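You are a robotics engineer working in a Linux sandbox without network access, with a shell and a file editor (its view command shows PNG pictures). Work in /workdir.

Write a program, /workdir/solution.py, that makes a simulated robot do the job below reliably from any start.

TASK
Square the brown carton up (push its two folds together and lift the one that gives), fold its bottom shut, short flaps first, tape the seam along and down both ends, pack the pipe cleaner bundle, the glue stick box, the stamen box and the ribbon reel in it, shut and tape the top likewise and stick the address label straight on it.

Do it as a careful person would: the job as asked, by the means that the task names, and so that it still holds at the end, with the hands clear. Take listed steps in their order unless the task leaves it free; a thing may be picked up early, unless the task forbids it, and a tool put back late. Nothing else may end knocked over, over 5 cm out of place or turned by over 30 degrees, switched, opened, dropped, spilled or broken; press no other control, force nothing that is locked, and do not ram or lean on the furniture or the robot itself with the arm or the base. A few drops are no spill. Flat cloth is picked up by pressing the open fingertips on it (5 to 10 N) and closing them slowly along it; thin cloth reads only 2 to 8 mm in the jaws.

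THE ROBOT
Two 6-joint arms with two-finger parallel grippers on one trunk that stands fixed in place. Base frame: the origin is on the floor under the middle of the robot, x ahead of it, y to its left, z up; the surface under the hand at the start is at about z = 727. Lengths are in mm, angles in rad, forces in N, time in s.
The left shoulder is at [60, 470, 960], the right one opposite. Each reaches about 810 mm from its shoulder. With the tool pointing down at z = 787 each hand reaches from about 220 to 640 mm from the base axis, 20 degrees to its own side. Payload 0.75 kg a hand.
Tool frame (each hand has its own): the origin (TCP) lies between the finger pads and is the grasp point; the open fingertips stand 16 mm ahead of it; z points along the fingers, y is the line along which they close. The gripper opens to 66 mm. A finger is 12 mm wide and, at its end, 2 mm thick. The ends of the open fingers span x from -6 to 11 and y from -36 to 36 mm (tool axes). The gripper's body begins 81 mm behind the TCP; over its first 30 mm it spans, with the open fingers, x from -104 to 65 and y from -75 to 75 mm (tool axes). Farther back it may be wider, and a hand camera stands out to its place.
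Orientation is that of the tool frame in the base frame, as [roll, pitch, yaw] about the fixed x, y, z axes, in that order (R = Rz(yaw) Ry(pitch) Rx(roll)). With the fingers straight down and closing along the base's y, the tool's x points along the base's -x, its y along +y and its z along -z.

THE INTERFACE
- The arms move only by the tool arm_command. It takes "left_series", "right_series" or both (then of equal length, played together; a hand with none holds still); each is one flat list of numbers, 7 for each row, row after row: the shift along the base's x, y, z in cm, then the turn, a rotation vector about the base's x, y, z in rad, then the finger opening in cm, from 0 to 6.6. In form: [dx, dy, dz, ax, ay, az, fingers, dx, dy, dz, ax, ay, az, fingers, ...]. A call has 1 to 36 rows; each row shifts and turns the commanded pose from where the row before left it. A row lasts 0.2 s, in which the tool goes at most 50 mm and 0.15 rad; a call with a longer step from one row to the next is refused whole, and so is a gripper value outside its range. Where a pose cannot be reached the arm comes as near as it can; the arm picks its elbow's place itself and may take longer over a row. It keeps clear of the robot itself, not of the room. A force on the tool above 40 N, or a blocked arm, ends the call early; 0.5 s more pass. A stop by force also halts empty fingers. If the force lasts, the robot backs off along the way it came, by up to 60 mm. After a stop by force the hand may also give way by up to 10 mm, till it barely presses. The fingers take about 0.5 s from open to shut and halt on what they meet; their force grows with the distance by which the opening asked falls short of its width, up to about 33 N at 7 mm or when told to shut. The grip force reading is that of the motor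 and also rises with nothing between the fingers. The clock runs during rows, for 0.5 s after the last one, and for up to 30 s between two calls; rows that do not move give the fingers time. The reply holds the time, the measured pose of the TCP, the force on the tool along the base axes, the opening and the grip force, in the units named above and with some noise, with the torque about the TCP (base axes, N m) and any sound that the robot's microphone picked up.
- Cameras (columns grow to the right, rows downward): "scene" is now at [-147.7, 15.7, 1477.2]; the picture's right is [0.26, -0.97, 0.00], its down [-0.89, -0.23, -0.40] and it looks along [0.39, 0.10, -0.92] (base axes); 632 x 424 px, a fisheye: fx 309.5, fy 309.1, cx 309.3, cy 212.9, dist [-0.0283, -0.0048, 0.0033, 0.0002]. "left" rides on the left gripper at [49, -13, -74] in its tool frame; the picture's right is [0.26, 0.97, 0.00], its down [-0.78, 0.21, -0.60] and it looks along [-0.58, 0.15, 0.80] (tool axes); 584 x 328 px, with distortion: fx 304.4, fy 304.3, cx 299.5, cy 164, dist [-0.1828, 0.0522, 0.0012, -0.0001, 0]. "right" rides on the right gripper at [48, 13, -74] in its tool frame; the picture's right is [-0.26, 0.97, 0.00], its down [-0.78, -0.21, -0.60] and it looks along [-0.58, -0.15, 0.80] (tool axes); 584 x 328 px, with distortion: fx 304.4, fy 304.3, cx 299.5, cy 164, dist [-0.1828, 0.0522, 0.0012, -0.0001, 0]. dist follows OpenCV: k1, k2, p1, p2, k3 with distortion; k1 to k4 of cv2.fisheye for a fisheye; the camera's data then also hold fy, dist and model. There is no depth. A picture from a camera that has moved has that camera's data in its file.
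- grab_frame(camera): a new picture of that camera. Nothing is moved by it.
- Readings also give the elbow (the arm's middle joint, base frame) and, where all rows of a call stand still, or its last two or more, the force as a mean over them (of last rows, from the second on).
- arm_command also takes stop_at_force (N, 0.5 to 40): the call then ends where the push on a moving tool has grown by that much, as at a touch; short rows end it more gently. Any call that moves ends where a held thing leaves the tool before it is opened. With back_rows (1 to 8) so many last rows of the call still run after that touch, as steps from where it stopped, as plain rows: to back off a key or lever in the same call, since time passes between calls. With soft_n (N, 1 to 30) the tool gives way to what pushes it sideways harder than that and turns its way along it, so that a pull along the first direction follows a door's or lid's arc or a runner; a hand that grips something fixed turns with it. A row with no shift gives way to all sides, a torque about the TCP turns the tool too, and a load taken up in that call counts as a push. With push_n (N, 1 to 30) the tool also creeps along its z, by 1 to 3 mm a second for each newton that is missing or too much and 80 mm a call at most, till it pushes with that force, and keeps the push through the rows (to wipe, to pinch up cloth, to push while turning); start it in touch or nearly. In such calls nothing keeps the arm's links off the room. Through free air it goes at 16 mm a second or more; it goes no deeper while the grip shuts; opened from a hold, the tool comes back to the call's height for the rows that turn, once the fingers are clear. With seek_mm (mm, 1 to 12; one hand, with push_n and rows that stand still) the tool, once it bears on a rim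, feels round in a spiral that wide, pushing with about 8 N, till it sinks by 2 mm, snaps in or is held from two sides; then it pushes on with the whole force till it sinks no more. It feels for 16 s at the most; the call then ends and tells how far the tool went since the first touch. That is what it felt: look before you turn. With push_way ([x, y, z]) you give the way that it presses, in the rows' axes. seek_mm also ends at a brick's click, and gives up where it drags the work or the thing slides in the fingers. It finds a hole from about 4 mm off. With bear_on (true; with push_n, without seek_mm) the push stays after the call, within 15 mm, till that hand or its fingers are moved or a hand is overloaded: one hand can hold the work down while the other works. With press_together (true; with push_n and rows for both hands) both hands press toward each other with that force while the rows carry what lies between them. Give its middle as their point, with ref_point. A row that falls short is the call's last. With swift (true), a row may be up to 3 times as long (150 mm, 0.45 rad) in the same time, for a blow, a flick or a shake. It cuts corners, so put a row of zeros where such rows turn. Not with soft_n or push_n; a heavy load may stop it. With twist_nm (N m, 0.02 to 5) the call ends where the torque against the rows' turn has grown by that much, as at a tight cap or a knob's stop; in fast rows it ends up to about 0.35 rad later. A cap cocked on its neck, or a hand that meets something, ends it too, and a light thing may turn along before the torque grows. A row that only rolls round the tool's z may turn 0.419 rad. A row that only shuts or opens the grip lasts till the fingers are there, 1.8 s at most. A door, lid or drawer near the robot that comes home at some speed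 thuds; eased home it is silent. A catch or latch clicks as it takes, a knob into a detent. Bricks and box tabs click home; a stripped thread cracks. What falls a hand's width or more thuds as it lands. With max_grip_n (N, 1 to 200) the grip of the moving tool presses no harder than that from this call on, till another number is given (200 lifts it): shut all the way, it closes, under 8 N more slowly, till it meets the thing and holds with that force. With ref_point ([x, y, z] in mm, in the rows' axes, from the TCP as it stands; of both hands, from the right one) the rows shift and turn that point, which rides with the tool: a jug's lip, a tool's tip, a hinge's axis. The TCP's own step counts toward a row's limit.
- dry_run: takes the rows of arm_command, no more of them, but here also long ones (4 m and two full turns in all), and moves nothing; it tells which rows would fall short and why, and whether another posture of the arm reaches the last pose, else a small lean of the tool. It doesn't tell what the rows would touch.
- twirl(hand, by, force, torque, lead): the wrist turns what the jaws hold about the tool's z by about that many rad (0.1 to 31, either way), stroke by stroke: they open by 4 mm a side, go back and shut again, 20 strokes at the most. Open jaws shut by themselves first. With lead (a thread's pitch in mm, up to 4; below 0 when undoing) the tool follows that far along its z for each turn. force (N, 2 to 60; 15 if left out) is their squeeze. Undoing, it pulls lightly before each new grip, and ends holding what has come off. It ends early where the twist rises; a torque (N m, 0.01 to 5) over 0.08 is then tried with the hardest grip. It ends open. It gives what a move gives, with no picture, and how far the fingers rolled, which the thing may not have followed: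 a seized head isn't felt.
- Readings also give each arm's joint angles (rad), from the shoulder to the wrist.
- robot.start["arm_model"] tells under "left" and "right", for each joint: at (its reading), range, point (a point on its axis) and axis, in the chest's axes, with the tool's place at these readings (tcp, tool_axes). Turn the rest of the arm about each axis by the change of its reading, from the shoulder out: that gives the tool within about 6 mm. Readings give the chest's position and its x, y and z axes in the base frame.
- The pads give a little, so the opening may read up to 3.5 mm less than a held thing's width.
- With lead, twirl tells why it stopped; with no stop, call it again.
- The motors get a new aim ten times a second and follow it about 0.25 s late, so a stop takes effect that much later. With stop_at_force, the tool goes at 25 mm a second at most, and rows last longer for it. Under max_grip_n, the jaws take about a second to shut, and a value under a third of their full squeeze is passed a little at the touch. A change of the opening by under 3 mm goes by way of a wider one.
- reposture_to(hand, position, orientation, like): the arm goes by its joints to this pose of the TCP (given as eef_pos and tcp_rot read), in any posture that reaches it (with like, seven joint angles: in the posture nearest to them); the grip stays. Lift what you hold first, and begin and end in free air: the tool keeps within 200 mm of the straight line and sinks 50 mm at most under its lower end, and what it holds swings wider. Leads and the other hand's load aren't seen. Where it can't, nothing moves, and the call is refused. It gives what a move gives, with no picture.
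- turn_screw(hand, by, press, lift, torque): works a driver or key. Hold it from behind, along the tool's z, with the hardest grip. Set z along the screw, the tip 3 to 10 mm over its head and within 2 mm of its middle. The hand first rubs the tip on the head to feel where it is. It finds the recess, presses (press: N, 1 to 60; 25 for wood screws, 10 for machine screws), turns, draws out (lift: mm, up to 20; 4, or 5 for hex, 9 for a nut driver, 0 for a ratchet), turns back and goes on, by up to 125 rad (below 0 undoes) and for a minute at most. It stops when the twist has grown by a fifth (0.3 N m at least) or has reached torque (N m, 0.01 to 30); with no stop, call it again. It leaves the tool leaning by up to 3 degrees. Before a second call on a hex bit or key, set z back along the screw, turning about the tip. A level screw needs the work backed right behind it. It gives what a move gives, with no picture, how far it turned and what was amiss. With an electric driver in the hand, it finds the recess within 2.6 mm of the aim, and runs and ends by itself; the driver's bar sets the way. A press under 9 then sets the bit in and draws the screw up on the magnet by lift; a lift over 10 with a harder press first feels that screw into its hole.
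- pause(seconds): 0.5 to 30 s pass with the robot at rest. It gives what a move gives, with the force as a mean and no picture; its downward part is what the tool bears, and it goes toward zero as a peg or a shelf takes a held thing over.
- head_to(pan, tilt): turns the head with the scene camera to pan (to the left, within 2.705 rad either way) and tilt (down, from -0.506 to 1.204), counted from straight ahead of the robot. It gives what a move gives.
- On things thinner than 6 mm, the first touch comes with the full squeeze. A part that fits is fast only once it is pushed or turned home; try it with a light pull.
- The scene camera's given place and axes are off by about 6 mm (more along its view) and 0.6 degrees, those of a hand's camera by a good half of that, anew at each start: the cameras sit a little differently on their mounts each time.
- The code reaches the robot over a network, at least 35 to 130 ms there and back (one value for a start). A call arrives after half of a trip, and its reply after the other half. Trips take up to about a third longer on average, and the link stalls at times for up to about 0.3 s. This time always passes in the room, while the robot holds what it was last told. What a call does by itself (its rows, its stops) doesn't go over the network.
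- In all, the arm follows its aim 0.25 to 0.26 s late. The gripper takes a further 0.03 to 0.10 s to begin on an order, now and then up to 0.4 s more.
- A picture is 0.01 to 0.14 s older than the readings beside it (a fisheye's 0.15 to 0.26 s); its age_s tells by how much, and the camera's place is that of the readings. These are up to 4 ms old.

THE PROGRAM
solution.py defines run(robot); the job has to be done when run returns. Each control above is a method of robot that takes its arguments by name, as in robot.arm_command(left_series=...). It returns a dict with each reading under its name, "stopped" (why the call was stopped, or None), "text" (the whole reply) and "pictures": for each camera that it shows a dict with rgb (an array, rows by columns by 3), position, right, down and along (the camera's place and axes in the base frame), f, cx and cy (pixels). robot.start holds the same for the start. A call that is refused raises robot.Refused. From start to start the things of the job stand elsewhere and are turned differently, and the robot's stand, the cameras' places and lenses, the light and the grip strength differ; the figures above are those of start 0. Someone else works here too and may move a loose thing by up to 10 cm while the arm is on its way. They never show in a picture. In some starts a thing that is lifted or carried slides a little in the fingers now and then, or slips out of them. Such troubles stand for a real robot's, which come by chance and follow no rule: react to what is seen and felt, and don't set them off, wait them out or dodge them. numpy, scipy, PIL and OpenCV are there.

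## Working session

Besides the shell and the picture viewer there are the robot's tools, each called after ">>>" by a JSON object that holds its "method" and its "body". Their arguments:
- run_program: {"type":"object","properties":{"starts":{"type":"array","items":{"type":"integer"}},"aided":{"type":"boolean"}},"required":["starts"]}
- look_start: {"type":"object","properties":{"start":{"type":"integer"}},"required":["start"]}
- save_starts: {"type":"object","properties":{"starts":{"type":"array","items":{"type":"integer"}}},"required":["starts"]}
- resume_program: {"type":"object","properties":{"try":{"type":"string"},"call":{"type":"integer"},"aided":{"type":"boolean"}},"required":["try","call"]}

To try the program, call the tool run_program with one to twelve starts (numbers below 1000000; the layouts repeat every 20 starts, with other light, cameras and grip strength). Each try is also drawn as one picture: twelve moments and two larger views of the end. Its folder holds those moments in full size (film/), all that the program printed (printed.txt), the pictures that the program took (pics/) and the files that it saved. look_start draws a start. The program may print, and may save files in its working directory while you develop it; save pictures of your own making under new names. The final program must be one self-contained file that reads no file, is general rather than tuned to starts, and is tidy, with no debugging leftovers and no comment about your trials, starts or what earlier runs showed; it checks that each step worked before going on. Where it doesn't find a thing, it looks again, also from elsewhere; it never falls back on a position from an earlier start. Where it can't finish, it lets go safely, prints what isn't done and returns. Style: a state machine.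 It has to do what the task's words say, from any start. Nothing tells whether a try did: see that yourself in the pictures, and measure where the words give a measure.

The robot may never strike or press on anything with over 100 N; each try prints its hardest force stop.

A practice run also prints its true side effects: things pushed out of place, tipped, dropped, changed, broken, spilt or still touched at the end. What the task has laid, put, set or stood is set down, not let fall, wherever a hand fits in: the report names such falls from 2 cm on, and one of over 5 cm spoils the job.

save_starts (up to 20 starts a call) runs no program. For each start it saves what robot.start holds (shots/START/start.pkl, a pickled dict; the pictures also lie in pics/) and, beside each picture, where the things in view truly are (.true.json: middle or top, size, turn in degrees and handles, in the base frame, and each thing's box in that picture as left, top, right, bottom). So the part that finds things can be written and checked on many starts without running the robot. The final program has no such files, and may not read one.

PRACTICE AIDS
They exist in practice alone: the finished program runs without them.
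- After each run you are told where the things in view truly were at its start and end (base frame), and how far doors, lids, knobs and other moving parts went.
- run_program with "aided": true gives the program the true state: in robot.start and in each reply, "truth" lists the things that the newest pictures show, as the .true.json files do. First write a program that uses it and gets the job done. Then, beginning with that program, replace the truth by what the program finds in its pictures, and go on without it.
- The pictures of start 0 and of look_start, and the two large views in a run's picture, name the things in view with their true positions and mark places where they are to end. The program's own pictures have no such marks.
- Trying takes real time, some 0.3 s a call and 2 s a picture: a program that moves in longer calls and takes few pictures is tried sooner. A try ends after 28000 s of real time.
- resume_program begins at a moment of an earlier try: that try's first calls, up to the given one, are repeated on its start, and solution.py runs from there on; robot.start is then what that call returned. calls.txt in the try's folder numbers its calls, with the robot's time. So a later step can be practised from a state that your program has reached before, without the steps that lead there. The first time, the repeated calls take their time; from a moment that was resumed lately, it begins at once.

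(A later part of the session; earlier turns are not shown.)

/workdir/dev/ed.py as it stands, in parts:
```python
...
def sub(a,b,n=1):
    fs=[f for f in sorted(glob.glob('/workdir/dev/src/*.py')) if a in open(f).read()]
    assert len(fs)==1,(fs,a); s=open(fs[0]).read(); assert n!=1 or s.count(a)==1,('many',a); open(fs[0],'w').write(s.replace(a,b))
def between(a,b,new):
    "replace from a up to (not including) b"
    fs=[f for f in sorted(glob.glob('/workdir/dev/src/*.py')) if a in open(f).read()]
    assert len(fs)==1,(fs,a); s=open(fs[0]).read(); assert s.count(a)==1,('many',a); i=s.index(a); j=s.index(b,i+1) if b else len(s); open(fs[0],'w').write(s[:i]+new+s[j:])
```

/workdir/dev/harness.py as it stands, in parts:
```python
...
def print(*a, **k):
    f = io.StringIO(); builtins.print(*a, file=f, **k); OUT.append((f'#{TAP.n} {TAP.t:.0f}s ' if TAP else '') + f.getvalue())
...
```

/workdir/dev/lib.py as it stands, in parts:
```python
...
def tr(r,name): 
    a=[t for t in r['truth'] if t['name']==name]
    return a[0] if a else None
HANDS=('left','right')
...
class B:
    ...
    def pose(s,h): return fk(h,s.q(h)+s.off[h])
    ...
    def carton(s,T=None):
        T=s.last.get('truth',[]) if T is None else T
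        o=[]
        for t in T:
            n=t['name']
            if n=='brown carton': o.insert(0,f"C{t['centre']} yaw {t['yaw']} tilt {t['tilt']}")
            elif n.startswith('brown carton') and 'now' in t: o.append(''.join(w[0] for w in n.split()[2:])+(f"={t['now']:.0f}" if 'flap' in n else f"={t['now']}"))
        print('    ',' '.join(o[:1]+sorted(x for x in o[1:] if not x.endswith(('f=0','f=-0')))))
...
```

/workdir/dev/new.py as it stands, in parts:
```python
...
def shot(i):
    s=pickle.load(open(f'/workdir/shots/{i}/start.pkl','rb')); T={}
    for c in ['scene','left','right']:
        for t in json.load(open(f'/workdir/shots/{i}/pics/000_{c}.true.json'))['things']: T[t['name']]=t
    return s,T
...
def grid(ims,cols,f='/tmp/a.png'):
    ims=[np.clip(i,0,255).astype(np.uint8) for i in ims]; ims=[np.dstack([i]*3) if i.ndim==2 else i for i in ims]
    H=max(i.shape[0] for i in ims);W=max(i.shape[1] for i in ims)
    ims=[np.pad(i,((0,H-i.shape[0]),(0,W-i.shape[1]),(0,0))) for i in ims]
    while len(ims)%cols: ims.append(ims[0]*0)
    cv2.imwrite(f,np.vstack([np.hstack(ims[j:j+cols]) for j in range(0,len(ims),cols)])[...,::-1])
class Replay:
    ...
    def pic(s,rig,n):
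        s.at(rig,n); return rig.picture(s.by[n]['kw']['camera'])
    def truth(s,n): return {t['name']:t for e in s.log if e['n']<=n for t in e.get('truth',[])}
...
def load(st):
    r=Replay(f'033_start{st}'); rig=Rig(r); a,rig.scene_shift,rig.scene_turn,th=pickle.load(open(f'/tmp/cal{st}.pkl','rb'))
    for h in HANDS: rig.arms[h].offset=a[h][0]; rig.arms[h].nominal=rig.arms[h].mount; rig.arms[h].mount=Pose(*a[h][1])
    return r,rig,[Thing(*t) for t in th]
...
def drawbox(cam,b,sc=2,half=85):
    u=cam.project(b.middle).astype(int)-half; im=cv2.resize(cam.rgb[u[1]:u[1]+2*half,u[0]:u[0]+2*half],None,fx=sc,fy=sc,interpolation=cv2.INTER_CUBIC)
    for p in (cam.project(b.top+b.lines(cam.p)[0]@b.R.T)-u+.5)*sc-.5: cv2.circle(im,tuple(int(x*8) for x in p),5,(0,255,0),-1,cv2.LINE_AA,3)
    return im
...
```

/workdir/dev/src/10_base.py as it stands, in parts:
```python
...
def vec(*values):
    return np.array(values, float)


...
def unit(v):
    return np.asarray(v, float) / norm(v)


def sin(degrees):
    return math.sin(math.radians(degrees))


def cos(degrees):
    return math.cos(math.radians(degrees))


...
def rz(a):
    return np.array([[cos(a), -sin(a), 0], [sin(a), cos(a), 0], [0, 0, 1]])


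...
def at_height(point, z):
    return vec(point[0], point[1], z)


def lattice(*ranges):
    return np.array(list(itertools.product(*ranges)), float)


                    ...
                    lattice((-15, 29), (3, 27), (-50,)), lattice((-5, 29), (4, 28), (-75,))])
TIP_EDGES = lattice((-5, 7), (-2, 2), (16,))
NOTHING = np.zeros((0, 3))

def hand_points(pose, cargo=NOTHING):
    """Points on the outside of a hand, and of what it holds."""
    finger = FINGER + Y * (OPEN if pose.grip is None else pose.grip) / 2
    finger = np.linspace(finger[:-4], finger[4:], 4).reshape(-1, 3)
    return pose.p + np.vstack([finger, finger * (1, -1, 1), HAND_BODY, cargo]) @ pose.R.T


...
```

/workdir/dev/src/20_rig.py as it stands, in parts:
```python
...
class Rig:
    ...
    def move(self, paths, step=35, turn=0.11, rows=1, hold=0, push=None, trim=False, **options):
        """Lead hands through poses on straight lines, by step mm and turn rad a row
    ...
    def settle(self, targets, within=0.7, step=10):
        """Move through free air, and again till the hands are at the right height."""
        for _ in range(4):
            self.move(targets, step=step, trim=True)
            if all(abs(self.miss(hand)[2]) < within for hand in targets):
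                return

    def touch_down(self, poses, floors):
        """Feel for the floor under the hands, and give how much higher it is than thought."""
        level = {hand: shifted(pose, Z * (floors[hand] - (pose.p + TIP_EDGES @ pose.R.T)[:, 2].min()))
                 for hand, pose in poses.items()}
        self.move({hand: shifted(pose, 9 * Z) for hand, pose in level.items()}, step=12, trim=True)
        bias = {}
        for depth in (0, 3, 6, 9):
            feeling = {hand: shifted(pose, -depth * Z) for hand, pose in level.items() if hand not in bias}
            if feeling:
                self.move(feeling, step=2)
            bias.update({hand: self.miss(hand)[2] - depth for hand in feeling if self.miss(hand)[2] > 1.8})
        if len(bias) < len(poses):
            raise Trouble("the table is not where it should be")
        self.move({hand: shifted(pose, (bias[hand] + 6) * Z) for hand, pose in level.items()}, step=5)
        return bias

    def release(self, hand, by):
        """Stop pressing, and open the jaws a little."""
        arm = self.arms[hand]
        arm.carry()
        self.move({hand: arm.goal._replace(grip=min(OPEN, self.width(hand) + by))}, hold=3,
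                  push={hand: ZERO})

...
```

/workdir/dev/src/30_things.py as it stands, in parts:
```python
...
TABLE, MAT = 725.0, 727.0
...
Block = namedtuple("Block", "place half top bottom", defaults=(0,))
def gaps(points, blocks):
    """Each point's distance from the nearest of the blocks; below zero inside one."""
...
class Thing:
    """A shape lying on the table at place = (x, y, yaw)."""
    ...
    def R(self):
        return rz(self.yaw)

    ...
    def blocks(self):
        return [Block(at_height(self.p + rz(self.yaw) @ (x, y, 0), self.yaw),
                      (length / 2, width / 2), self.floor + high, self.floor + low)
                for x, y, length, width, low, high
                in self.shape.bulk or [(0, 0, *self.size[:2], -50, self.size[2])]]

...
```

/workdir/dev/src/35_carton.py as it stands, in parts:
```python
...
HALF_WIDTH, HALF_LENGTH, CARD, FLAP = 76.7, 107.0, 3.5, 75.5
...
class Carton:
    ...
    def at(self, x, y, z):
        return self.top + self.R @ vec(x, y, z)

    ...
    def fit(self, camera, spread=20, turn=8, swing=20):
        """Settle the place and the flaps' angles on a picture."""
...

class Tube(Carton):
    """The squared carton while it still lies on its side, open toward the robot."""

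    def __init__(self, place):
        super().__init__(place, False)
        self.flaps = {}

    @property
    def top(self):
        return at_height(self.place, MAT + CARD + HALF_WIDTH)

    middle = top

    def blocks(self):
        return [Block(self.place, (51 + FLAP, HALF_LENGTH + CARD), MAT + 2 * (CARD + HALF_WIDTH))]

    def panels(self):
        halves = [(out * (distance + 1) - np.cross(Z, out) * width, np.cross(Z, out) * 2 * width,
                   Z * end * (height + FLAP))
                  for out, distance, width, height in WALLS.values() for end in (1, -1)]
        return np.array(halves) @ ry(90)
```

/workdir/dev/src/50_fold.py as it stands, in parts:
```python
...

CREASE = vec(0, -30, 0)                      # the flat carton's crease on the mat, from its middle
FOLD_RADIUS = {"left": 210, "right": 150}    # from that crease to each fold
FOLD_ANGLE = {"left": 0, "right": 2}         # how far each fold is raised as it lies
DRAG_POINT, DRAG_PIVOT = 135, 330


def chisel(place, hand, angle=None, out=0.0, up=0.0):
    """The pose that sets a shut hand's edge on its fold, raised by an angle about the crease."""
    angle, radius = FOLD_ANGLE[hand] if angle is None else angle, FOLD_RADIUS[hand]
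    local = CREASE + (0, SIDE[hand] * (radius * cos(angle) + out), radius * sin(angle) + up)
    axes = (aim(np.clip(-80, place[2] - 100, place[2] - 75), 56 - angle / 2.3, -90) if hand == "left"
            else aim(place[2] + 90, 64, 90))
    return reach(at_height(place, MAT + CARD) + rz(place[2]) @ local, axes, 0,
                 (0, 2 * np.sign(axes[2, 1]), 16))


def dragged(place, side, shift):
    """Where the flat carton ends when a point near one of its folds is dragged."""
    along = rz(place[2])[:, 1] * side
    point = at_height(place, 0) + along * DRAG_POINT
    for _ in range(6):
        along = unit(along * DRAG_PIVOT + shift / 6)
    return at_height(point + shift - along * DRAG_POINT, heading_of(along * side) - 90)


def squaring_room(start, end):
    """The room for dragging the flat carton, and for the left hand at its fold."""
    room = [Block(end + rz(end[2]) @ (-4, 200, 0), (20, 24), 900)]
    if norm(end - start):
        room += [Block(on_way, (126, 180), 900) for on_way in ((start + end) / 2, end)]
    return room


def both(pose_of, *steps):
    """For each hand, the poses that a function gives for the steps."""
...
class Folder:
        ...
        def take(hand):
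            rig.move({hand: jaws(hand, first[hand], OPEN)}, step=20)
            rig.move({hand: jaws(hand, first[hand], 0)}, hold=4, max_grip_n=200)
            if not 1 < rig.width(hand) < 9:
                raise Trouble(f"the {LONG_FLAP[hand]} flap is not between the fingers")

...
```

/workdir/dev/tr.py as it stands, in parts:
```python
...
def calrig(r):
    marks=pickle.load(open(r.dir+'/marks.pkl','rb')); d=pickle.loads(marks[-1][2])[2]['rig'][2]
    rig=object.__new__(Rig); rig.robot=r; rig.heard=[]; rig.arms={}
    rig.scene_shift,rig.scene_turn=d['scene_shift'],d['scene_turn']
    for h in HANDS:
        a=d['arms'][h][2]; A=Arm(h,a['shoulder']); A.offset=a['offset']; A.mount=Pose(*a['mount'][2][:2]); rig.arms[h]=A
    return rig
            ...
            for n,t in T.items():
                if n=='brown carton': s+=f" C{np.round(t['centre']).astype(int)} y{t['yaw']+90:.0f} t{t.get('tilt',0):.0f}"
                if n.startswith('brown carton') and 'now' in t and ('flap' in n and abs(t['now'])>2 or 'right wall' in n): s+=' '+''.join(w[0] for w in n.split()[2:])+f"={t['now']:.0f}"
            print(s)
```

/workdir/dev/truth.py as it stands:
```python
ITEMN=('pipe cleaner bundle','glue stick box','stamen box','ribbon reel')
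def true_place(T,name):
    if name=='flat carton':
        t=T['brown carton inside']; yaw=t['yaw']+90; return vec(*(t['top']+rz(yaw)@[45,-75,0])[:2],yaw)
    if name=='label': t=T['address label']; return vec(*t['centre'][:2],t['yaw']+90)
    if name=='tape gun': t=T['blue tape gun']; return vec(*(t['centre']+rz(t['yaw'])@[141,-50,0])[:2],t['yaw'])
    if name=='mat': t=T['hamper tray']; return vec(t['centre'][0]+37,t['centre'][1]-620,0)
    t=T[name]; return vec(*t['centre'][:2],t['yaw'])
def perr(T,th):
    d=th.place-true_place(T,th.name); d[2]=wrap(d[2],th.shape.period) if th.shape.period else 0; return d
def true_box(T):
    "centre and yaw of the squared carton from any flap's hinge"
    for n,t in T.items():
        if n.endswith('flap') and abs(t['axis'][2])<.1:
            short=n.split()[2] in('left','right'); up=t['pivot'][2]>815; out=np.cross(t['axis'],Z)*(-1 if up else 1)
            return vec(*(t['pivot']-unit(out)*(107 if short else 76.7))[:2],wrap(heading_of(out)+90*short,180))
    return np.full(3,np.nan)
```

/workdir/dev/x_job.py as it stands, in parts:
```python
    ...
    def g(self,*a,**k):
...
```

```bash
cd /workdir/dev; python3 - <<'E'
exec(open('/workdir/dev/new.py').read())
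for run,ns in(('034_start4',(50,52,53)),('034_start1',(79,80,81,83))):
    r=Replay(run)
    for n in ns:
        e=r.by[n]; print(run,n,[(t['name'][6:],t.get('now'),t.get('top',t.get('centre'))) for t in e.get('truth',[]) if 'carton' in t['name']])
for i in range(20):
    s,T=shot(i); print(i,[(n[13:],t.get('now'),np.round(t['pivot'],1).tolist()) for n,t in T.items() if 'wall' in n and 'pivot' in t])
E
ls ../runs/034_start4 ../runs/034_start4/film; tail -30 ../runs/034_start4/printed.txt
```

```text
034_start4 50 [('carton inside', None, [396.0, -127.0, 805.0]), ('carton left wall', 2.0, [426.0, -82.0, 735.0]), ('carton back wall', 178.0, [493.0, -249.0, 738.0]), ('carton left top flap', 0.0, [505.0, -51.0, 735.0]), ('carton left bottom flap', 0.0, [347.0, -114.0, 735.0]), ('carton back top flap', 0.0, [575.0, -216.0, 738.0]), ('carton front top flap', 0.0, [520.0, -77.0, 729.0]), ('carton back bottom flap', 0.0, [410.0, -282.0, 738.0]), ('carton front bottom flap', 0.0, [355.0, -143.0, 729.0]), (' leaflet', None, [815.0, -206.0, 858.0])]
034_start4 52 [('carton inside', None, [396.0, -126.0, 805.0]), ('carton left wall', 7.9, [426.0, -81.0, 743.0]), ('carton back wall', 172.1, [491.0, -248.0, 753.0]), ('carton left top flap', 0.0, [505.0, -50.0, 743.0]), ('carton left bottom flap', 0.0, [347.0, -112.0, 743.0]), ('carton back top flap', 0.0, [574.0, -216.0, 753.0]), ('carton front top flap', 0.0, [520.0, -77.0, 729.0]), ('carton back bottom flap', 0.0, [409.0, -280.0, 753.0]), ('carton front bottom flap', 0.0, [355.0, -142.0, 729.0]), (' leaflet', None, [815.0, -206.0, 858.0])]
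034_start4 53 [('carton inside', None, [391.0, -111.0, 823.0]), ('carton left wall', 13.1, [424.0, -75.0, 762.0]), ('carton left top flap', 0.0, [503.0, -43.0, 762.0]), ('carton back wall', 166.9, [488.0, -235.0, 811.0]), ('carton left bottom flap', 0.0, [345.0, -106.0, 762.0]), ('carton front top flap', 0.0, [520.0, -75.0, 747.0]), ('carton back top flap', 0.0, [570.0, -202.0, 811.0]), ('carton front bottom flap', 0.0, [355.0, -141.0, 747.0]), ('carton back bottom flap', 0.0, [405.0, -268.0, 811.0]), (' leaflet', None, [815.0, -206.0, 858.0])]
034_start1 79 [('carton', None, [414.0, -193.0, 762.0]), ('carton inside', None, [369.0, -215.0, 835.0]), ('carton left wall', 90.3, [418.0, -116.0, 869.0]), ('carton left bottom flap', 0.0, [333.0, -112.0, 869.0]), ('carton back wall', 89.7, [412.0, -241.0, 908.0]), ('carton left top flap', 0.0, [503.0, -120.0, 869.0]), ('carton right bottom flap', -0.0, [323.0, -314.0, 801.0]), ('carton back bottom flap', 0.0, [323.0, -236.0, 908.0]), ('carton back top flap', 0.0, [501.0, -245.0, 908.0]), ('carton front bottom flap', 0.0, [326.0, -189.0, 762.0]), ('carton front top flap', 0.5, [503.0, -198.0, 762.0])]
034_start1 80 [('carton', None, [420.0, -188.0, 730.0]), ('carton inside', None, [376.0, -186.0, 806.0]), ('carton left wall', 86.9, [425.0, -86.0, 807.0]), ('carton left bottom flap', 0.0, [341.0, -82.0, 807.0]), ('carton left top flap', 0.0, [510.0, -91.0, 807.0]), ('carton back wall', 93.1, [420.0, -197.0, 883.0]), ('carton right bottom flap', -0.0, [329.0, -295.0, 805.0]), ('carton back bottom flap', 0.0, [331.0, -193.0, 883.0]), ('carton back top flap', 0.0, [508.0, -202.0, 883.0]), ('carton front bottom flap', 0.0, [331.0, -184.0, 730.0]), ('carton front top flap', 0.5, [509.0, -193.0, 730.0])]
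034_start1 81 [('carton', None, [419.0, -189.0, 729.0]), ('carton inside', None, [375.0, -186.0, 805.0]), ('carton left wall', 78.2, [425.0, -97.0, 805.0]), ('carton left bottom flap', 0.0, [340.0, -92.0, 805.0]), ('carton left top flap', 0.0, [510.0, -103.0, 805.0]), ('carton right bottom flap', -0.0, [326.0, -305.0, 804.0]), ('carton back wall', 101.8, [417.0, -219.0, 879.0]), ('carton back bottom flap', 0.0, [328.0, -213.0, 879.0]), ('carton back top flap', 0.0, [506.0, -225.0, 879.0]), ('carton front bottom flap', 0.3, [330.0, -183.0, 729.0])]
034_start1 83 [('carton', None, [419.0, -189.0, 729.0]), ('carton inside', None, [375.0, -186.0, 805.0]), ('carton right bottom flap', -0.0, [326.0, -305.0, 804.0]), ('carton left bottom flap', 0.0, [340.0, -92.0, 805.0]), ('carton back bottom flap', 0.0, [328.0, -213.0, 879.0]), ('carton back wall', 101.8, [417.0, -219.0, 879.0]), ('carton left wall', 78.2, [425.0, -97.0, 805.0]), ('carton back top flap', 0.0, [506.0, -225.0, 879.0]), ('carton left top flap', 0.0, [510.0, -103.0, 805.0])]
0 [('left wall', 2.0, [353.0, -264.0, 736.0]), ('back wall', 178.0, [240.0, -441.0, 736.0])]
1 [('back wall', 178.0, [421.0, -514.0, 736.0]), ('left wall', 2.0, [492.0, -316.0, 736.0])]
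2 [('back wall', 178.0, [300.0, -446.0, 736.0]), ('left wall', 2.0, [392.0, -257.0, 736.0])]
3 [('left wall', 2.0, [450.0, -241.0, 736.0]), ('back wall', 178.0, [437.0, -451.0, 736.0])]
4 [('left wall', 2.0, [443.0, -147.0, 736.0]), ('back wall', 178.0, [505.0, -347.0, 736.0])]
5 [('left wall', 2.0, [472.0, -278.0, 736.0]), ('back wall', 178.0, [449.0, -487.0, 736.0])]
6 [('back wall', 178.0, [417.0, -502.0, 736.0]), ('left wall', 2.0, [441.0, -294.0, 736.0])]
7 [('back wall', 178.0, [440.0, -554.0, 736.0]), ('left wall', 2.0, [397.0, -348.0, 736.0])]
8 [('left wall', 2.0, [446.0, -149.0, 736.0]), ('back wall', 178.0, [533.0, -340.0, 736.0])]
9 [('back wall', 178.0, [333.0, -460.0, 736.0]), ('left wall', 2.0, [333.0, -250.0, 736.0])]
10 [('left wall', 2.0, [468.0, -247.0, 736.0]), ('back wall', 178.0, [441.0, -455.0, 736.0])]
11 [('left wall', 2.0, [438.0, -130.0, 736.0])]
12 [('back wall', 178.0, [371.0, -453.0, 736.0]), ('left wall', 2.0, [373.0, -243.0, 736.0])]
13 [('back wall', 178.0, [483.0, -459.0, 736.0]), ('left wall', 2.0, [501.0, -250.0, 736.0])]
14 [('back wall', 178.0, [305.0, -510.0, 736.0]), ('left wall', 2.0, [342.0, -303.0, 736.0])]
15 [('back wall', 178.0, [414.0, -452.0, 736.0]), ('left wall', 2.0, [376.0, -245.0, 736.0])]
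16 [('back wall', 178.0, [433.0, -360.0, 736.0]), ('left wall', 2.0, [433.0, -150.0, 736.0])]
17 [('left wall', 2.0, [433.0, -300.0, 736.0]), ('back wall', 178.0, [433.0, -510.0, 736.0])]
18 [('left wall', 2.0, [379.0, -318.0, 736.0]), ('back wall', 178.0, [336.0, -523.0, 736.0])]
19 [('left wall', 2.0, [380.0, -175.0, 736.0]), ('back wall', 178.0, [393.0, -384.0, 736.0])]
../runs/034_start4:
calls.txt
film
film.png
log.pkl
marks.pkl
out.txt
pics
printed.txt
solution.py

../runs/034_start4/film:
00_0s.png
01_21s.png
02_52s.png
03_58s.png
04_73s.png
05_96s.png
06_109s.png
07_138s.png
08_155s.png
09_182s.png
10_218s.png
11_250s.png
```

```bash
cd /workdir/dev; sed -i "s/or 'right wall' in n): s+=/or 'left wall' in n or 'right wall' in n and 'brown carton left wall' not in T): s+=/; s/if n=='brown carton':/if n=='brown carton' or n=='brown carton inside' and 'brown carton' not in T:/" tr.py; sed -i "s/or 'right wall' in n)/or 'wall' in n and 'back' not in n)/" x_job.py; python3 tr.py 034_start1 75 82; echo; python3 tr.py 034_start0 96 103; echo; python3 tr.py 034_start6 65 72; ls ../runs | grep 019; head -c 3000 ../runs/019_start16/out.txt 2>/dev/null || ./pr 019 160 | head -40
```

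```text
 75  148 L[419.7 -79.9 731.9] F[0 14 1] w0 R[394. -440.5 733.8] F[2 -14  1] w0 C[ 413 -187  729] y-4 t0 lw=2
 76  150 L[418.5 -80.2 731.3] F[1 13 3] w0 R[392.6 -439.6 747.1] F[1 -14 -2] w0 C[ 413 -187  729] y-4 t1 lw=6
 77  152 L[417.7 -78.5 728.7] F[0 6 2] w0 R[400.7 -412.4 825. ] F[-1 -6 -1] w0 C[ 415 -187  732] y-3 t3 lw=32
 78  159 L[439. -151.1 897.3] F[-3 17 0] w0 R[412.2 -302.7 880.1] F[-7 -15  6] w0 C[ 427 -218  813] y-12 t52 lw=135
 79  163 L[417. -89.2 795.7] F[-1 1 1] w0 R[403.8 -338.8 872.9] F[3 0 0] w0 C[ 414 -193  762] y-3 t18 lw=90
 80  165 L[423.3 -72.1 731.6] F[-5 11 2] w0 R[410.7 -301.7 879.9] F[-6 -5 7] w0 C[ 420 -188  730] y-3 t0 lw=87
 81  168 L[419. -39.1 771.5] F[5 -6 -3] w0 R[403.2 -344.2 877.3] F[4 1 -1] w0 C[ 419 -189  729] y-4 t0 lw=78
 82  170 L[417.2 -37.1 861. ] F[0 0 -3] w0 R[403.4 -344.2 878. ] F[4 2 -3] w0 C[ 419 -189  729] y-4 t0 lw=78

 96  217 L[375.4 -58.7 730.7] F[0 17 6] w0 R[317.5 -419.  734.9] F[1 -16 -2] w0 C[ 358 -165  729] y-9 t0 lw=2
 97  219 L[375.1 -58.3 729.5] F[-1 17 6] w0 R[315.6 -417.2 750.4] F[0 -15 -4] w0 C[ 358 -165  729] y-10 t0 lw=8
 98  222 L[375.6 -58.9 729.7] F[1 4 3] w0 R[321.9 -386.6 825.4] F[-1 -3 -3] w0 C[ 358 -167  729] y-9 t0 lw=40
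 99  229 L[391.9 -127.4 887.9] F[0 18 -3] w0 R[345.5 -279.3 881.2] F[-11 -18 15] w0 C[ 367 -198  809] y-19 t49 lw=135
100  232 L[371.9 -67.1 792.6] F[-2 2 2] w0 R[335.5 -318.1 873.2] F[3 0 1] w0 C[ 357 -171  761] y-8 t18 lw=91
101  235 L[385.2 -47.7 728.7] F[-2 12 2] w0 R[343. -278.4 880.7] F[-6 -7 10] w0 C[ 365 -166  729] y-11 t0 lw=88
102  238 L[378.4 -19.2 769.7] F[4 -4 -3] w0 R[333.7 -323.7 878.7] F[3 0 -2] w0 C[ 365 -166  729] y-11 t0 lw=81
103  239 L[378. -19.5 861. ] F[1 -2 -3] w0 R[333. -323.9 878.2] F[3 1 -2] w0 C[ 365 -166  729] y-11 t0 lw=81

019_start16
     C[433.0, -106.0, 729.0] yaw -90.0 tilt 0 bw=172.5 lw=7.5
#8 16s l [438.1  17.4 741.2] e [ 8.1  6.4 -0.7] [ 0.1 -0.1  1. ] F [-1  7  4] w 0.0
#8 16s r [ 430.8 -265.   885.6] e [-2.2  0.6 -0.8] [0.2 0.5 0.5] F [ 1 -2 -2] w 0.0
     C[435.0, -100.0, 730.0] yaw -90.0 tilt 0 bw=110.3 lw=69.7
#9 18s l [424.8   5.  788. ] e [-4.9 -0.  -7. ] [ 0.4  0.3 -0.5] F [ 5 -2 -4] w 0.0
87     C[428.0, -110.0, 754.0] yaw -87.0 tilt 14 bw=93.4 lw=86.6
#10 20s l [424.1 -16.2 838.6] e [-5.4 -1.1 -5.7] [ 0.4  0.3 -0.8] F [ 2  0 -3] w 0.0
102     C[428.0, -121.0, 779.0] yaw -87.0 tilt 29 bw=76.9 lw=103.1
#11 22s l [423.1 -50.1 882.4] e [-6.2 -2.5 -3.9] [ 0.3  0.4 -0.8] F [ 0  1 -4] w 0.0
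117     C[427.0, -140.0, 801.0] yaw -86.0 tilt 44 bw=60.4 lw=119.6
#12 23s l [423.  -92.7 917.5] e [-6.1 -2.3 -0.6] [ 0.   0.2 -0.7] F [-3  8  2] w 0.0
132     C[425.0, -160.0, 820.0] yaw -87.0 tilt 60 bw=45.0 lw=135.0
#13 25s l [ 456.5 -123.5  947.2] e [27.5 17.1  9.7] [-0.9 -0.   3. ] F [-1 15  6] w 0.0
147     C[452.0, -169.0, 841.0] yaw -99.0 tilt 73 bw=45.0 lw=135.0
132     C[427.0, -162.0, 818.0] yaw -86.0 tilt 59 bw=45.3 lw=134.7 rw=134.7
117     C[428.0, -139.0, 801.0] yaw -87.0 tilt 43 bw=61.2 lw=118.8 rw=118.8
102     C[429.0, -121.0, 781.0] yaw -88.0 tilt 30 bw=76.3 lw=103.7 rw=103.7
90     C[431.0, -112.0, 760.0] yaw -88.0 tilt 18 bw=89.8 lw=90.2 rw=90.2
     C[431.0, -108.0, 729.0] yaw -89.0 tilt 0 bw=90.4 lw=89.6 rw=89.6
     C[431.0, -108.0, 729.0] yaw -89.0 tilt 0 bw=93.0 lw=87.0 rw=87.0
     C[431.0, -108.0, 729.0] yaw -89.0 tilt 0 bw=93.0 lw=87.0 rw=87.0
#25 43s l [410.6  44.4 836.5] e [-2.8  0.7 -0.5] [-0.2  0.  -0.2] F [-3  2  3] w 66.1
#25 43s r [ 417.2 -259.3  837.7] e [-1.5  1.   0.7] [0.1 0.5 0.4] F [-3  0  1] w 66.1
     C[431.0, -108.0, 729.0] yaw -89.0 tilt 0 bw=93.0 lw=87.0 rw=87.0
#26 44s l [415.8  16.3 837.6] e [2.  0.6 0.6] [-0.4  0.   0. ] F [-3  2  3] w 66.1
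#26 44s r [ 418.  -234.6  836.6] e [-0.1 -2.3 -0.4] [ 0.1 -0.  -0. ] F [-2 -1  3] w 66.1
     C[431.0, -108.0, 729.0] yaw -89.0 tilt 0 bw=91.2 lw=88.8 rw=88.8
#27 46s l [415.7  14.3 836.9] e [ 1.8  0.6 -0.1] [-0.2  0.3  0.3] F [-4 10  5] w 65.3
#27 46s r [ 419.6 -232.7  836.5] e [ 1.5 -2.5 -0.5] [ 0.1 -0.2 -0.4] F [-4 -9  3] w 65.9
     C[432.0, -108.0, 729.0] yaw -88.0 tilt 0 bw=90.4 lw=89.6 rw=89.6
#29 47s l [416.2  15.2 921. ] e [ 2.3  1.5 -6. ] [0.3 0.4 0.5] F [ 4  4 -4] w 66.1
#29 47s r [ 417.8 -231.3  924.3] e [-0.3 -1.  -2.7] [-0.1  0.2  0.1] F [ 3 -6 -3] w 66.1
     C[432.0, -107.0, 815.0] yaw -89.0 tilt 1 bw=91.1 lw=88.9 rw=88.9
#30 51s l [421.1  13.8 907.7] e [ 3.1  1.8 -0.8] [ 0.4 -0.1  0.1] F [-1  9  2] w 66.1
#30 51s r [ 418.4 -232.2  907.4] e [ 0.4 -0.2 -1.1] [-0.2 -0.2  0.2] F [ 2 -7  1] w 66.1
     C[312.0, -109.0, 892.0] yaw -91.0 tilt 90 bw=88.8 lw=91.2 rw=91.2
#31 53s l [419.2  13.1 868.8] e [1.2 1.1 0.3] [ 0.2  0.1 -0.3] F [-4 10  4] w 66.1
#31 53s r [ 417.5 -233.   871.7] e [-0.5 -1.   3.2] [0.4 0.1 0.3] F [-3 -6  6] w 66.1
     C[310.0, -109.0, 855.0] yaw -91.0 tilt 90 bw=Traceback (most recent call last):
  File "/workdir/dev/tr.py", line 19, in <module>
    if n=='brown carton' or n=='brown carton inside' and 'brown carton' not in T: s+=f" C{np.round(t['centre']).astype(int)} y{t['yaw']+90:.0f} t{t.get('tilt',0):.0f}"
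                                                                                                   ~^^^^^^^^^^
KeyError: 'centre'
```

```bash
cd /workdir/dev; sed -i "s/np.round(t\['centre'\])/np.round(t.get('centre',t.get('top')))/" tr.py; python3 tr.py 034_start6 66 72; echo; python3 tr.py 034_start7 63 66; python3 tr.py 034_start7 90 103; sed -n 1,125p src/30_things.py
```

```text
 66  122 L[403.5 -87.2 729.8] F[0 13 2] w0 R[381.1 -448.5 750.4] F[1 -14 -2] w0 C[ 359 -195  805] y-4 t0 lw=8
 67  124 L[404.8 -86.2 730.2] F[-1 7 3] w0 R[387.2 -421.  826.5] F[0 -4 -1] w0 C[ 360 -193  808] y-3 t0 lw=35
 68  132 L[427.3 -158.7 892. ] F[-3 18 1] w0 R[399. -314.3 880.8] F[-7 -15  7] w0 C[ 364 -283  861] y-13 t0 lw=135
 69  135 L[401.2 -98.2 796.5] F[0 1 2] w0 R[390.3 -348.3 875. ] F[2 1 2] w0 C[ 357 -204  806] y-2 t0 lw=79
 70  138 L[408.9 -86. 741.6] F[-7 11 8] w0 R[397.4 -315.6 880.7] F[-5 -6 4] w0 C[ 360 -202  805] y-2 t0 lw=87
 71  140 L[404.5 -47.7 770.7] F[5 -5 -3] w0 R[389.9 -354.3 879. ] F[4 0 -1] w0 C[ 358 -201  805] y-3 t0 lw=80
 72  142 L[405.2 -47.6 860.3] F[1 0 -3] w0 R[389.2 -354.4 878.5] F[3 1 -2] w0 C[ 358 -201  805] y-3 t0 lw=80

 63  118 L[362.5 -109.8 727.9] F[-4 6 2] w0 R[410.2 -472.9 733.1] F[4 -1 -3] w0 C[ 380 -215  729] y7 t0 lw=2
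 64  120 L[361.5 -111.5 728.6] F[-4 16 2] w0 R[406.3 -469.  735.1] F[4 -12  0] w0 C[ 379 -216  729] y7 t0 lw=2
 65  122 L[361.7 -112.4 729.5] F[-3 14 1] w0 R[405.2 -468.2 749.3] F[4 -12 -3] w0 C[ 379 -216  729] y7 t0 lw=7
 66  124 L[360.6 -110.7 727.1] F[-3 9 2] w0 R[405.2 -453.  825.7] F[5 -10  0] w0 C[ 379 -213  747] y7 t11 lw=12
 90  179 L[357.1 -100.  759.7] F[-4 5 2] w0 R[415. -480.9 765. ] F[-2 0 1] w0 C[ 379 -216  729] y7 t0 lw=2
 91  180 L[356.9 -101.7 735.9] F[-3 5 2] w0 R[412. -484.5 737.3] F[-2 1 2] w0 C[ 379 -216  729] y7 t0 lw=2
 92  182 L[357.8 -103.4 730.2] F[-1 2 2] w0 R[411.1 -483.9 727.8] F[-2 1 2] w0 C[ 379 -216  729] y7 t0 lw=2
 93  183 L[357.5 -103.  728.9] F[-1 2 3] w0 R[411.3 -484.1 727.9] F[-6 0 9] w0 C[ 379 -216  729] y7 t0 lw=2
 94  184 L[357.1 -99.2 731.5] F[3 -6 -4] w0 R[409. -483.3 731.9] F[1 -1 -4] w0 C[ 379 -216  729] y7 t0 lw=2
 95  185 L[358.5 -103.  734.2] F[-4 4 2] w0 R[408. -480.5 731.8] F[4 0 -4] w0 C[ 379 -216  729] y7 t0 lw=2
 96  186 L[358.1 -103.1 733.3] F[-3 6 2] w0 R[408. -480.2 731.8] F[3 -1 -3] w0 C[ 379 -216  729] y7 t0 lw=2
 97  186 L[358.3 -103.4 733.7] F[-3 5 1] w0 R[410.3 -480.7 732.9] F[3 0 -3] w0 C[ 379 -216  729] y7 t0 lw=2
 98  187 L[358.3 -103.4 733.7] F[-1 3 0] w0 R[409.9 -480.6 732.8] F[2 -1 -4] w0 C[ 379 -216  729] y7 t0 lw=2
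 99  188 L[360.5 -110.9 734.7] F[-3 6 1] w0 R[410.7 -473.4 733. ] F[4 -1 -3] w0 C[ 379 -216  729] y7 t0 lw=2
100  190 L[341.6 -128.9 741.5] F[-2 4 2] w0 R[403.1 -446.8 734.4] F[4 -1 -3] w0 C[ 375 -192  729] y8 t0 lw=2
101  192 L[342. -129.4 742.2] F[-2 4 2] w0 R[401.6 -442.7 750.2] F[4 0 -4] w0 C[ 375 -190  729] y8 t0 lw=2
102  195 L[356.7 -120.7 741.1] F[2 -1 1] w0 R[402.7 -432.1 823.9] F[4 0 -3] w0 C[ 375 -190  729] y8 t0 lw=2
103  202 L[368.6 -203.9 909.9] F[-3 6 1] w0 R[383.9 -314.1 878.2] F[1 0 -2] w0 C[ 375 -190  729] y8 t0 lw=2

# ----------------------------------------------------- things on the table

TABLE, MAT = 725.0, 727.0
Part = namedtuple("Part", "outline low high colours")
# period is the turn that leaves a shape the same. bulk lists the room that it takes, as
# (x, y, length, width, low, high), where that is more than its first part.
Shape = namedtuple("Shape", "parts period bulk", defaults=(None,))
Block = namedtuple("Block", "place half top bottom", defaults=(0,))


def gaps(points, blocks):
    """Each point's distance from the nearest of the blocks; below zero inside one."""
    least = np.full(len(points), math.inf)
    for place, half, top, bottom in blocks:
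        local = (points - at_height(place, (top + bottom) / 2)) @ rz(place[2])
        beyond = abs(local) - (*half, (top - bottom) / 2)
        least = np.minimum(least, np.linalg.norm(np.maximum(beyond, 0), axis=1)
                           + np.minimum(beyond.max(1), 0))
    return least


def gap(points, blocks):
    return gaps(points, blocks).min()


def oblong(length, width, x=0.0, y=0.0):
    return np.array([(1, -1), (1, 1), (-1, 1), (-1, -1)]) * (length / 2, width / 2) + (x, y)


def disc(radius, x=0.0, y=0.0):
    return np.array([(x + radius * cos(a), y + radius * sin(a)) for a in range(0, 360, 12)])


FLAT_CARTON = np.array([(126, -177.5), (126, 30), (126, 177), (-126, 177), (-126, 30), (-126, -177.5)])
# The gun's origin is its roller and its x runs from the handle to the roller.
SHAPES = {
    "mat": Shape([Part(oblong(350, 420), 0.5, 2, "slate pale")], 180),
    "flat carton": Shape([Part(FLAT_CARTON, 3.5, (15, 8, 11, 8, 15, 15), "brown orange")], 180),
    "pipe cleaner bundle": Shape([Part(oblong(137, 36), 3, 25, "lilac pink white")], 180),
    "glue stick box": Shape([Part(oblong(105, 34), 1, 18, "blue pale")], 180),
    "stamen box": Shape([Part(oblong(48, 48), 1, 28, "pink")], 90),
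    "ribbon reel": Shape([Part(disc(24), 2, 26, "red pink")], 0),
    "label": Shape([Part(oblong(90, 62), 75, 75.5, "white")], 180, 
                   [(38, 0, 120, 120, -50, 76), (-33, 0, 24, 62, 62, 76)]),
    "tape gun": Shape([Part(disc(37, -103.3, 59.6), 54, 54, "blue pale slate"),
                       Part(oblong(130, 20, -228, 31.4), 14, 42, "blue pale slate")], 360,
                      [(-103, 56, 104, 114, -50, 55), (-20, 15, 66, 60, -50, 57), (-226, 32, 136, 24, -50, 47)]),
}


class Thing:
    """A shape lying on the table at place = (x, y, yaw)."""

    def __init__(self, name, place=(0, 0, 0), floor=TABLE):
        self.name, self.shape = name, SHAPES[name]
        self.place, self.floor = vec(*place), floor
        self.score = 0.0

    @property
    def p(self):
        return at_height(self.place, self.floor)

    @property
    def yaw(self):
        return self.place[2]

    @property
    def R(self):
        return rz(self.yaw)

    @property
    def radius(self):
        return max(np.linalg.norm(part.outline, axis=1).max() for part in self.shape.parts)

    @property
    def size(self):
        part = self.shape.parts[0]
        return vec(*np.ptp(part.outline, axis=0), np.max(part.high))

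    def blocks(self):
        return [Block(at_height(self.p + rz(self.yaw) @ (x, y, 0), self.yaw),
                      (length / 2, width / 2), self.floor + high, self.floor + low)
                for x, y, length, width, low, high
                in self.shape.bulk or [(0, 0, *self.size[:2], -50, self.size[2])]]

    def footprint(self, margin=0):
        points, out = self.rim(self.shape.parts[0], self.p, count=32)
        return (points + margin * out) * (1, 1, 0) + Z * self.floor

    def rim(self, part, eye, places=None, count=48):
        """Points on a part's silhouette as seen from an eye, and their outward
        directions, for one place or an array of places."""
        places = self.place if places is None else places
        corners = part.outline @ (1, 1j)
        sides = np.roll(corners, -1) - corners
        ends = np.cumsum(abs(sides))
        along = (np.arange(count) + 0.5) / count * ends[-1]
        k = np.searchsorted(ends, along)
        turn = np.exp(1j * np.radians(places[..., 2:]))
        ways = sides[k] / abs(sides[k]) * turn
        points = ((corners[k] + sides[k]) * turn - (ends[k] - along) * ways
                  + places[..., :1] + 1j * places[..., 1:2])
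        facing = ((eye[0] + 1j * eye[1] - points) / ways).imag < 0
        z = self.floor + np.where(facing, part.low, np.broadcast_to(part.high, len(sides))[k])
        return np.stack([points.real, points.imag, z], -1), np.stack([ways.imag, -ways.real, 0 * z], -1)

    def match(self, camera, places, margin):
        """Up to 1, for a silhouette that has the thing's colours just inside it and
        not just outside. What is hidden counts neither way."""
        total, chance = 0, 0 if self.radius > 200 else 0.5
        for part in self.shape.parts:
            points, out = self.rim(part, camera.p, places, 36)
            image = np.dstack([camera.colour(part.colours), camera.clear])
            inner, outer = (sample(image, camera.project(points + k * out)) for k in (-margin, margin))
            total += (((inner - outer)[..., 0] - chance) * inner[..., 1] * outer[..., 1]).mean(-1)
        return total / len(self.shape.parts) / (1 - chance)

    def edges(self, camera, window):
        """Where the picture shows the silhouette, up to window mm from where it is
        expected: points in the thing's frame, their pixels, and normals in the picture."""
        found = []
        for part in self.shape.parts:
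            points, out = self.rim(part, camera.p, count=int(30 + self.radius / 2.5))
            pixels = camera.project(points)
```

```bash
cd /workdir/dev; grep -n "OFF\|cal1" lib.py mk | head -5; python3 - <<'E'
exec(open('/workdir/dev/tr.py').read().split("if __name__")[0])
r=Replay('034_start16'); rig=calrig(r); print({k:v for k,v in r.T['blue tape gun'].items() if k!='box'})
print([np.degrees(rig.arms[h].offset).round(2).tolist() for h in HANDS])
try: c=pickle.load(open('cal1.pkl','rb')); print(str(c)[:600])
except Exception as e: print(e)
gun=Thing('tape gun',true_place(r.T,'tape gun'))
for n in (34,69,87,112,147):
    rig.take(r.by[n]); a=rig.arms['right']; P=a.pose()._replace(grip=0); pts=hand_points(P); g=gaps(pts,gun.blocks()); print(n,P.p+16*P.R[:,2],r.by[n]['right_contact_force'],g.min(),pts[g.argmin()],true_place(r.truth(n),'flat carton'))
E
```

```text
lib.py:26:L1,L2,L3,OFF=305.94,300.,199.8,0.1963
lib.py:32:    R=E('z',q[0]); ax+=[Z,R[:,1],R[:,1]]; el=SH[h]+R@E('y',q[1]+OFF)@[0,0,L1]; pt+=[SH[h],SH[h],el]
lib.py:38:    R=E('z',q[0]); el=SH[h]+R@E('y',q[1]+OFF)@[0,0,L1]
lib.py:48:    q1=th-a-OFF; q2=np.pi-e+OFF
lib.py:79:QOFF={'left':np.radians([.5,-.6,.9,.33,-2.1,-5.3]),'right':np.radians([.25,-.6,.8,.25,-1.5,1.5])}
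{'name': 'blue tape gun', 'centre': [466.0, -510.0, 754.0], 'size': [307.0, 125.0, 58.0], 'yaw': 9.0, 'tilt': 0, 'foot_top_z': [725.0, 783.0], 'handles': [[376.0, -542.0, 754.0]]}
[[0.0, -0.1, -0.04, 0.57, -1.97, -6.24], [-0.11, -0.1, 0.1, 0.12, -1.43, 1.37]]
{'007_start16': [('scene', {'stopped': None, 't': 4.0, 'left_eef_pos': [330.8, 329.6, 951.5], 'left_tcp_rot': [3.138, -0.009, 3.136], 'left_contact_force': [3.4, -2.3, 0.5], 'left_moment': [0.09, 0.07, 0.03], 'left_grip_width': 66.1, 'left_gripper_force': 0.1, 'left_joint angles': [0.478, -0.099, 0.0, 2.058, 0.0, 1.194, 0.471], 'left_elbow': [86.0, 456.1, 1263.9], 'right_eef_pos': [331.0, -517.8, 954.0], 'right_tcp_rot': [3.129, -0.004, -3.142], 'right_contact_force': [3.7, -0.9, 0.7], 'right_moment': [-0.02, 0.13, 0.03], 'right_grip_width': 66.1, 'right_gripper_force': 0.1, 'right_joint angle
34 [ 443.7 -372.5  732.1] [-7.7, -0.2, 13.9] 4.961556419670387 [ 469.2 -482.4  785. ] [ 433. -180.    0.]
69 [ 466.2 -367.5  731.4] [-4.9, -0.8, 7.7] 4.77719795597136 [ 456.6 -479.   784.8] [ 430.8 -175.     7. ]
87 [ 465.8 -367.9  737. ] [-3.6, -0.2, 1.9] 10.563794402499184 [ 458.7 -479.5  790.6] [ 432. -176.    8.]
112 [ 491.5 -380.3  735.1] [-8.7, -0.2, 14.7] 6.8258430287317315 [ 474.8 -438.5  782.7] [ 431.8 -191.9   14. ]
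147 [ 502.3 -361.7  731. ] [-7.1, -1.1, 8.3] 4.662221930434498 [ 514.4 -472.8  784.7] [ 431.  -177.4   18. ]
```

```bash
cd /workdir/dev; python3 tr.py 034_start1 89 98 | cut -c1-150; echo;  python3 tr.py 034_start0 113 122 | cut -c1-150; cat mont.py | head -20; ls ../runs/034_start1/film
```

```text
 89  188 L[428.3 -67.9 816.2] F[-5 5 1] w66 R[395.4 -365.1 814.7] F[-2 0 2] w66 C[ 419 -189  729] y-4 t0 lw=78
 90  190 L[423.3 -105.3 807.3] F[-6 6 1] w66 R[400. -329.4 806. ] F[-2 -1 1] w66 C[ 418 -190  729] y-3 t0 lw=71
 91  191 L[409.5 -115.5 808.2] F[-2 6 1] w66 R[399.4 -322.6 806.9] F[-4 -2 1] w66 C[ 407 -198  744] y-4 t8 lw=62
 92  193 L[405.4 -116.6 877.7] F[1 0 -4] w66 R[396. -319.1 881.7] F[1 -1 -3] w66 C[ 427 -199  800] y-16 t28 lw=60
 93  199 L[342.6 -98.1 924. ] F[3 -3 -3] w66 R[363.7 -301.5 927.8] F[4 -1 -4] w66 C[ 357 -197  802] y0 t29 lw=67
 94  200 L[348.3 -96.9 873. ] F[-4 8 7] w65 R[366.1 -307.4 866.7] F[-2 -5 3] w66 C[ 312 -203  754] y0 t15 lw=75
 95  202 L[350.3 -96.2 860.7] F[-5 12 8] w65 R[365.8 -309.  854.7] F[-1 -7 4] w66 C[ 312 -204  747] y0 t11 lw=79
 96  203 L[350.6 -95.2 856.3] F[-1 2 2] w66 R[366.7 -309.4 852.5] F[0 0 2] w66 C[ 314 -204  745] y1 t10 lw=80
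 97  205 L[350.5 -47.5 867.4] F[3 -4 -5] w66 R[369.9 -352.8 865.6] F[0 0 -3] w66 C[ 313 -185  729] y4 t0 lw=78
 98  209 L[349.8 40.1 986.9] F[2 -1 -2] w66 R[352.2 -439.  987.8] F[1 0 -2] w66 C[ 313 -185  729] y4 t0 lw=78

113  268 L[390.3 -43.6 818.2] F[-2 3 2] w66 R[328.4 -333.8 815.7] F[1 0 0] w66 C[ 365 -166  729] y-11 t0 lw=81
114  269 L[383.9 -77.8 807.5] F[-2 4 2] w66 R[334.9 -298.6 807.1] F[-3 -1 2] w66 C[ 364 -166  729] y-11 t0 lw=75
115  271 L[368.6 -89.5 808.9] F[-4 6 2] w66 R[334.1 -293.2 809. ] F[-3 -2 2] w66 C[ 353 -170  749] y-11 t11 lw=60
116  273 L[365.9 -89.5 879.3] F[0 0 -4] w66 R[331. -291.7 881.9] F[-1 0 -4] w66 C[ 371 -171  792] y-19 t24 lw=60
117  278 L[343. -96.5 923.2] F[4 -3 -4] w66 R[360.8 -300.8 927.2] F[4 -1 -3] w66 C[ 323 -193  776] y-1 t22 lw=66
118  280 L[342.2 -109.2 918. ] F[-3 2 25] w63 R[366.9 -310.7 868.4] F[-3 -7 5] w66 C[ 318 -175  729] y0 t0 rtf=3 lw=76
119  282 L[340.8 -111.9 916.2] F[-4 -1 28] w62 R[366. -309.5 855.7] F[-1 -4 3] w66 C[ 319 -174  729] y0 t0 lw=75
120  283 L[341.6 -112.2 915. ] F[-1 -5 25] w63 R[366.5 -310.9 853.6] F[-2 0 2] w66 C[ 319 -174  729] y0 t0 lw=73
121  285 L[350.9 -46. 865. ] F[4 -4 -4] w66 R[367.1 -354.1 867.2] F[0 0 -4] w66 C[ 318 -162  729] y1 t0 lw=66
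122  288 L[351.8 39.6 988.6] F[2 0 -2] w66 R[350.5 -439.  987.9] F[0 0 -3] w66 C[ 318 -162  729] y1 t0 lw=66
#!/usr/bin/env python3
# usage: mont.py run(or 'last') cols scale pattern...
import sys,glob,cv2,numpy as np,os
run=sys.argv[1]
run=sorted(glob.glob('/workdir/runs/*'),key=os.path.getmtime)[-1] if run=='last' else glob.glob(f'/workdir/runs/{run}*')[0]
cols=int(sys.argv[2]); sc=float(sys.argv[3])
fs=[]
for p in sys.argv[4:]:
    sl=None
    if '@' in p: p,sl=p.split('@')
    a=[f for f in sorted(glob.glob(f'{run}/{p}' if '/' in p else f'{run}/pics/{p}')) if f.endswith(('png','jpg')) and '/000_' not in f]
    fs+=eval(f'a[{sl}]') if sl else a
ims=[]
for f in fs:
    im=cv2.resize(cv2.imread(f),None,fx=sc,fy=sc,interpolation=cv2.INTER_CUBIC if sc>1 else cv2.INTER_AREA)
    cv2.putText(im,os.path.basename(f)[:-4],(3,14),0,.5,(0,255,255),1); ims.append(im)
H=max(i.shape[0] for i in ims);W=max(i.shape[1] for i in ims)
ims=[np.pad(i,((0,H-i.shape[0]),(0,W-i.shape[1]),(0,0))) for i in ims]
while len(ims)%cols: ims.append(ims[0]*0)
cv2.imwrite('/tmp/a.png',np.vstack([np.hstack(ims[j:j+cols]) for j in range(0,len(ims),cols)])); print(run,len(fs))
00_0s.png
01_22s.png
02_53s.png
03_64s.png
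04_88s.png
05_108s.png
06_132s.png
07_168s.png
08_199s.png
09_229s.png
10_266s.png
11_301s.png
```

```bash
cd /workdir/dev; cat ed.py; cat > /tmp/e.py <<'E'
exec(open('/workdir/dev/ed.py').read())
between('    def touch_down(self','    def release(self','')
sub("self.move(targets, step=step, trim=True)","self.move(targets, step=step, hold=1, trim=True)")
sub("TIP_EDGES = lattice((-5, 7), (-2, 2), (16,))\n","")
sub("[(-103, 56, 104, 114, -50, 55), (-20, 15, 66, 60, -50, 57)","[(-103, 56, 104, 114, -50, 59), (-20, 15, 66, 60, -50, 59)")
s=open('/workdir/dev/src/35_carton.py').read()
s=s[:s.index('\n\n\nclass Tube')]+'''

CREASE = vec(0, -30, 0)                      # the flat carton's crease on the mat, from its middle
FOLD_RADIUS = {"left": 210, "right": 150}    # from that crease to each fold


class Tube(Carton):
    """The carton on its side, opened by an angle. Its place is that of the flat carton."""

    def __init__(self, place, angle):
        super().__init__(place, False)
        self.flaps, self.angle = {}, angle
        self.across = Y * FOLD_RADIUS["left"]
        self.upward = vec(0, -cos(angle), sin(angle)) * FOLD_RADIUS["right"]

    @property
    def top(self):
        return at_height(self.place, MAT + CARD)

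    @property
    def middle(self):
        return self.at(*CREASE + (self.across + self.upward) / 2)

    def blocks(self):
        return [Block(at_height(self.middle, self.place[2]),
                      (51 + FLAP, HALF_LENGTH + CARD + abs(self.upward[1]) / 2),
                      MAT + 3 * CARD + self.upward[2])]

    def panels(self):
        ways = (self.across, self.upward, -self.across, -self.upward)
        return np.array([(CREASE + end - way + CARD * np.cross(unit(way), X), way, X * side * (depth + FLAP))
                         for end, way, depth in zip(np.cumsum(ways, axis=0), ways, (51, 47) * 2)
                         for side in (1, -1)])
'''
open('/workdir/dev/src/35_carton.py','w').write(s)
s=open('/workdir/dev/src/50_fold.py').read()
s=s.replace('''CREASE = vec(0, -30, 0)                      # the flat carton's crease on the mat, from its middle
FOLD_RADIUS = {"left": 210, "right": 150}    # from that crease to each fold
''','')
open('/workdir/dev/src/50_fold.py','w').write(s)
E
python3 /tmp/e.py; cat > t5.py <<'E'
exec(open('/workdir/dev/tr.py').read().split("if __name__")[0])
ims=[]
for run,n in (('034_start1',84),('034_start0',105),('034_start6',74),('034_start0',123),('034_start16',51)):
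    r=Replay(run); rig=calrig(r); cam=r.pic(rig,n); T=r.truth(n)
    if 'brown carton' in T: t=T['brown carton']; yaw=t['yaw']+90; tp=vec(*(t['centre']+rz(yaw)@[0,-75,0])[:2],yaw)
    else: tp=true_place(T,'flat carton')
    t0=time.time(); tubes=[Tube(tp+(5,-6,2),a).fit(cam,16,6,0) for a in range(5,105,5)]
    b=max(tubes,key=lambda t:t.score); print(run,T['brown carton left wall']['now'],b.angle,b.place-tp,[int(100*t.score) for t in tubes],round(time.time()-t0,1)); ims.append(drawbox(cam,b,2,95))
grid(ims,3)
E
export OMP_NUM_THREADS=1; python3 t5.py
```

```text
import glob
def sub(a,b,n=1):
    fs=[f for f in sorted(glob.glob('/workdir/dev/src/*.py')) if a in open(f).read()]
    assert len(fs)==1,(fs,a); s=open(fs[0]).read(); assert n!=1 or s.count(a)==1,('many',a); open(fs[0],'w').write(s.replace(a,b))
def between(a,b,new):
    "replace from a up to (not including) b"
    fs=[f for f in sorted(glob.glob('/workdir/dev/src/*.py')) if a in open(f).read()]
    assert len(fs)==1,(fs,a); s=open(fs[0]).read(); assert s.count(a)==1,('many',a); i=s.index(a); j=s.index(b,i+1) if b else len(s); open(fs[0],'w').write(s[:i]+new+s[j:])
034_start1 78.2 75 [1. 6. 1.] [1, -2, -5, -7, -6, -4, -4, -3, -3, 1, 0, 0, 6, 31, 40, 40, 33, 28, 14, 14] 3.2
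034_start0 80.6 80 [ 1.   1.5 -0.5] [-7, -8, -8, -5, -4, -4, -4, -4, -3, -6, -4, -1, 1, 13, 37, 43, 39, 36, 26, 14] 3.3
034_start6 79.8 80 [-8.5  2.5 -0.2] [-5, -9, -6, -4, -4, -1, -2, -2, -1, 0, 2, 2, 5, 16, 36, 42, 33, 29, 16, 12] 3.3
034_start0 65.8 65 [0.5 2.5 0.2] [-5, -6, -7, -13, -13, -7, -2, -1, 0, 9, 30, 41, 45, 41, 36, 32, 9, 13, 15, 12] 3.2
034_start16 2.0 5 [ -1.  -20.5   6.2] [40, 38, 29, 13, 14, 11, 11, 7, 5, 5, 6, 9, 6, 0, 0, 0, 0, 0, 11, 0] 3.3
```

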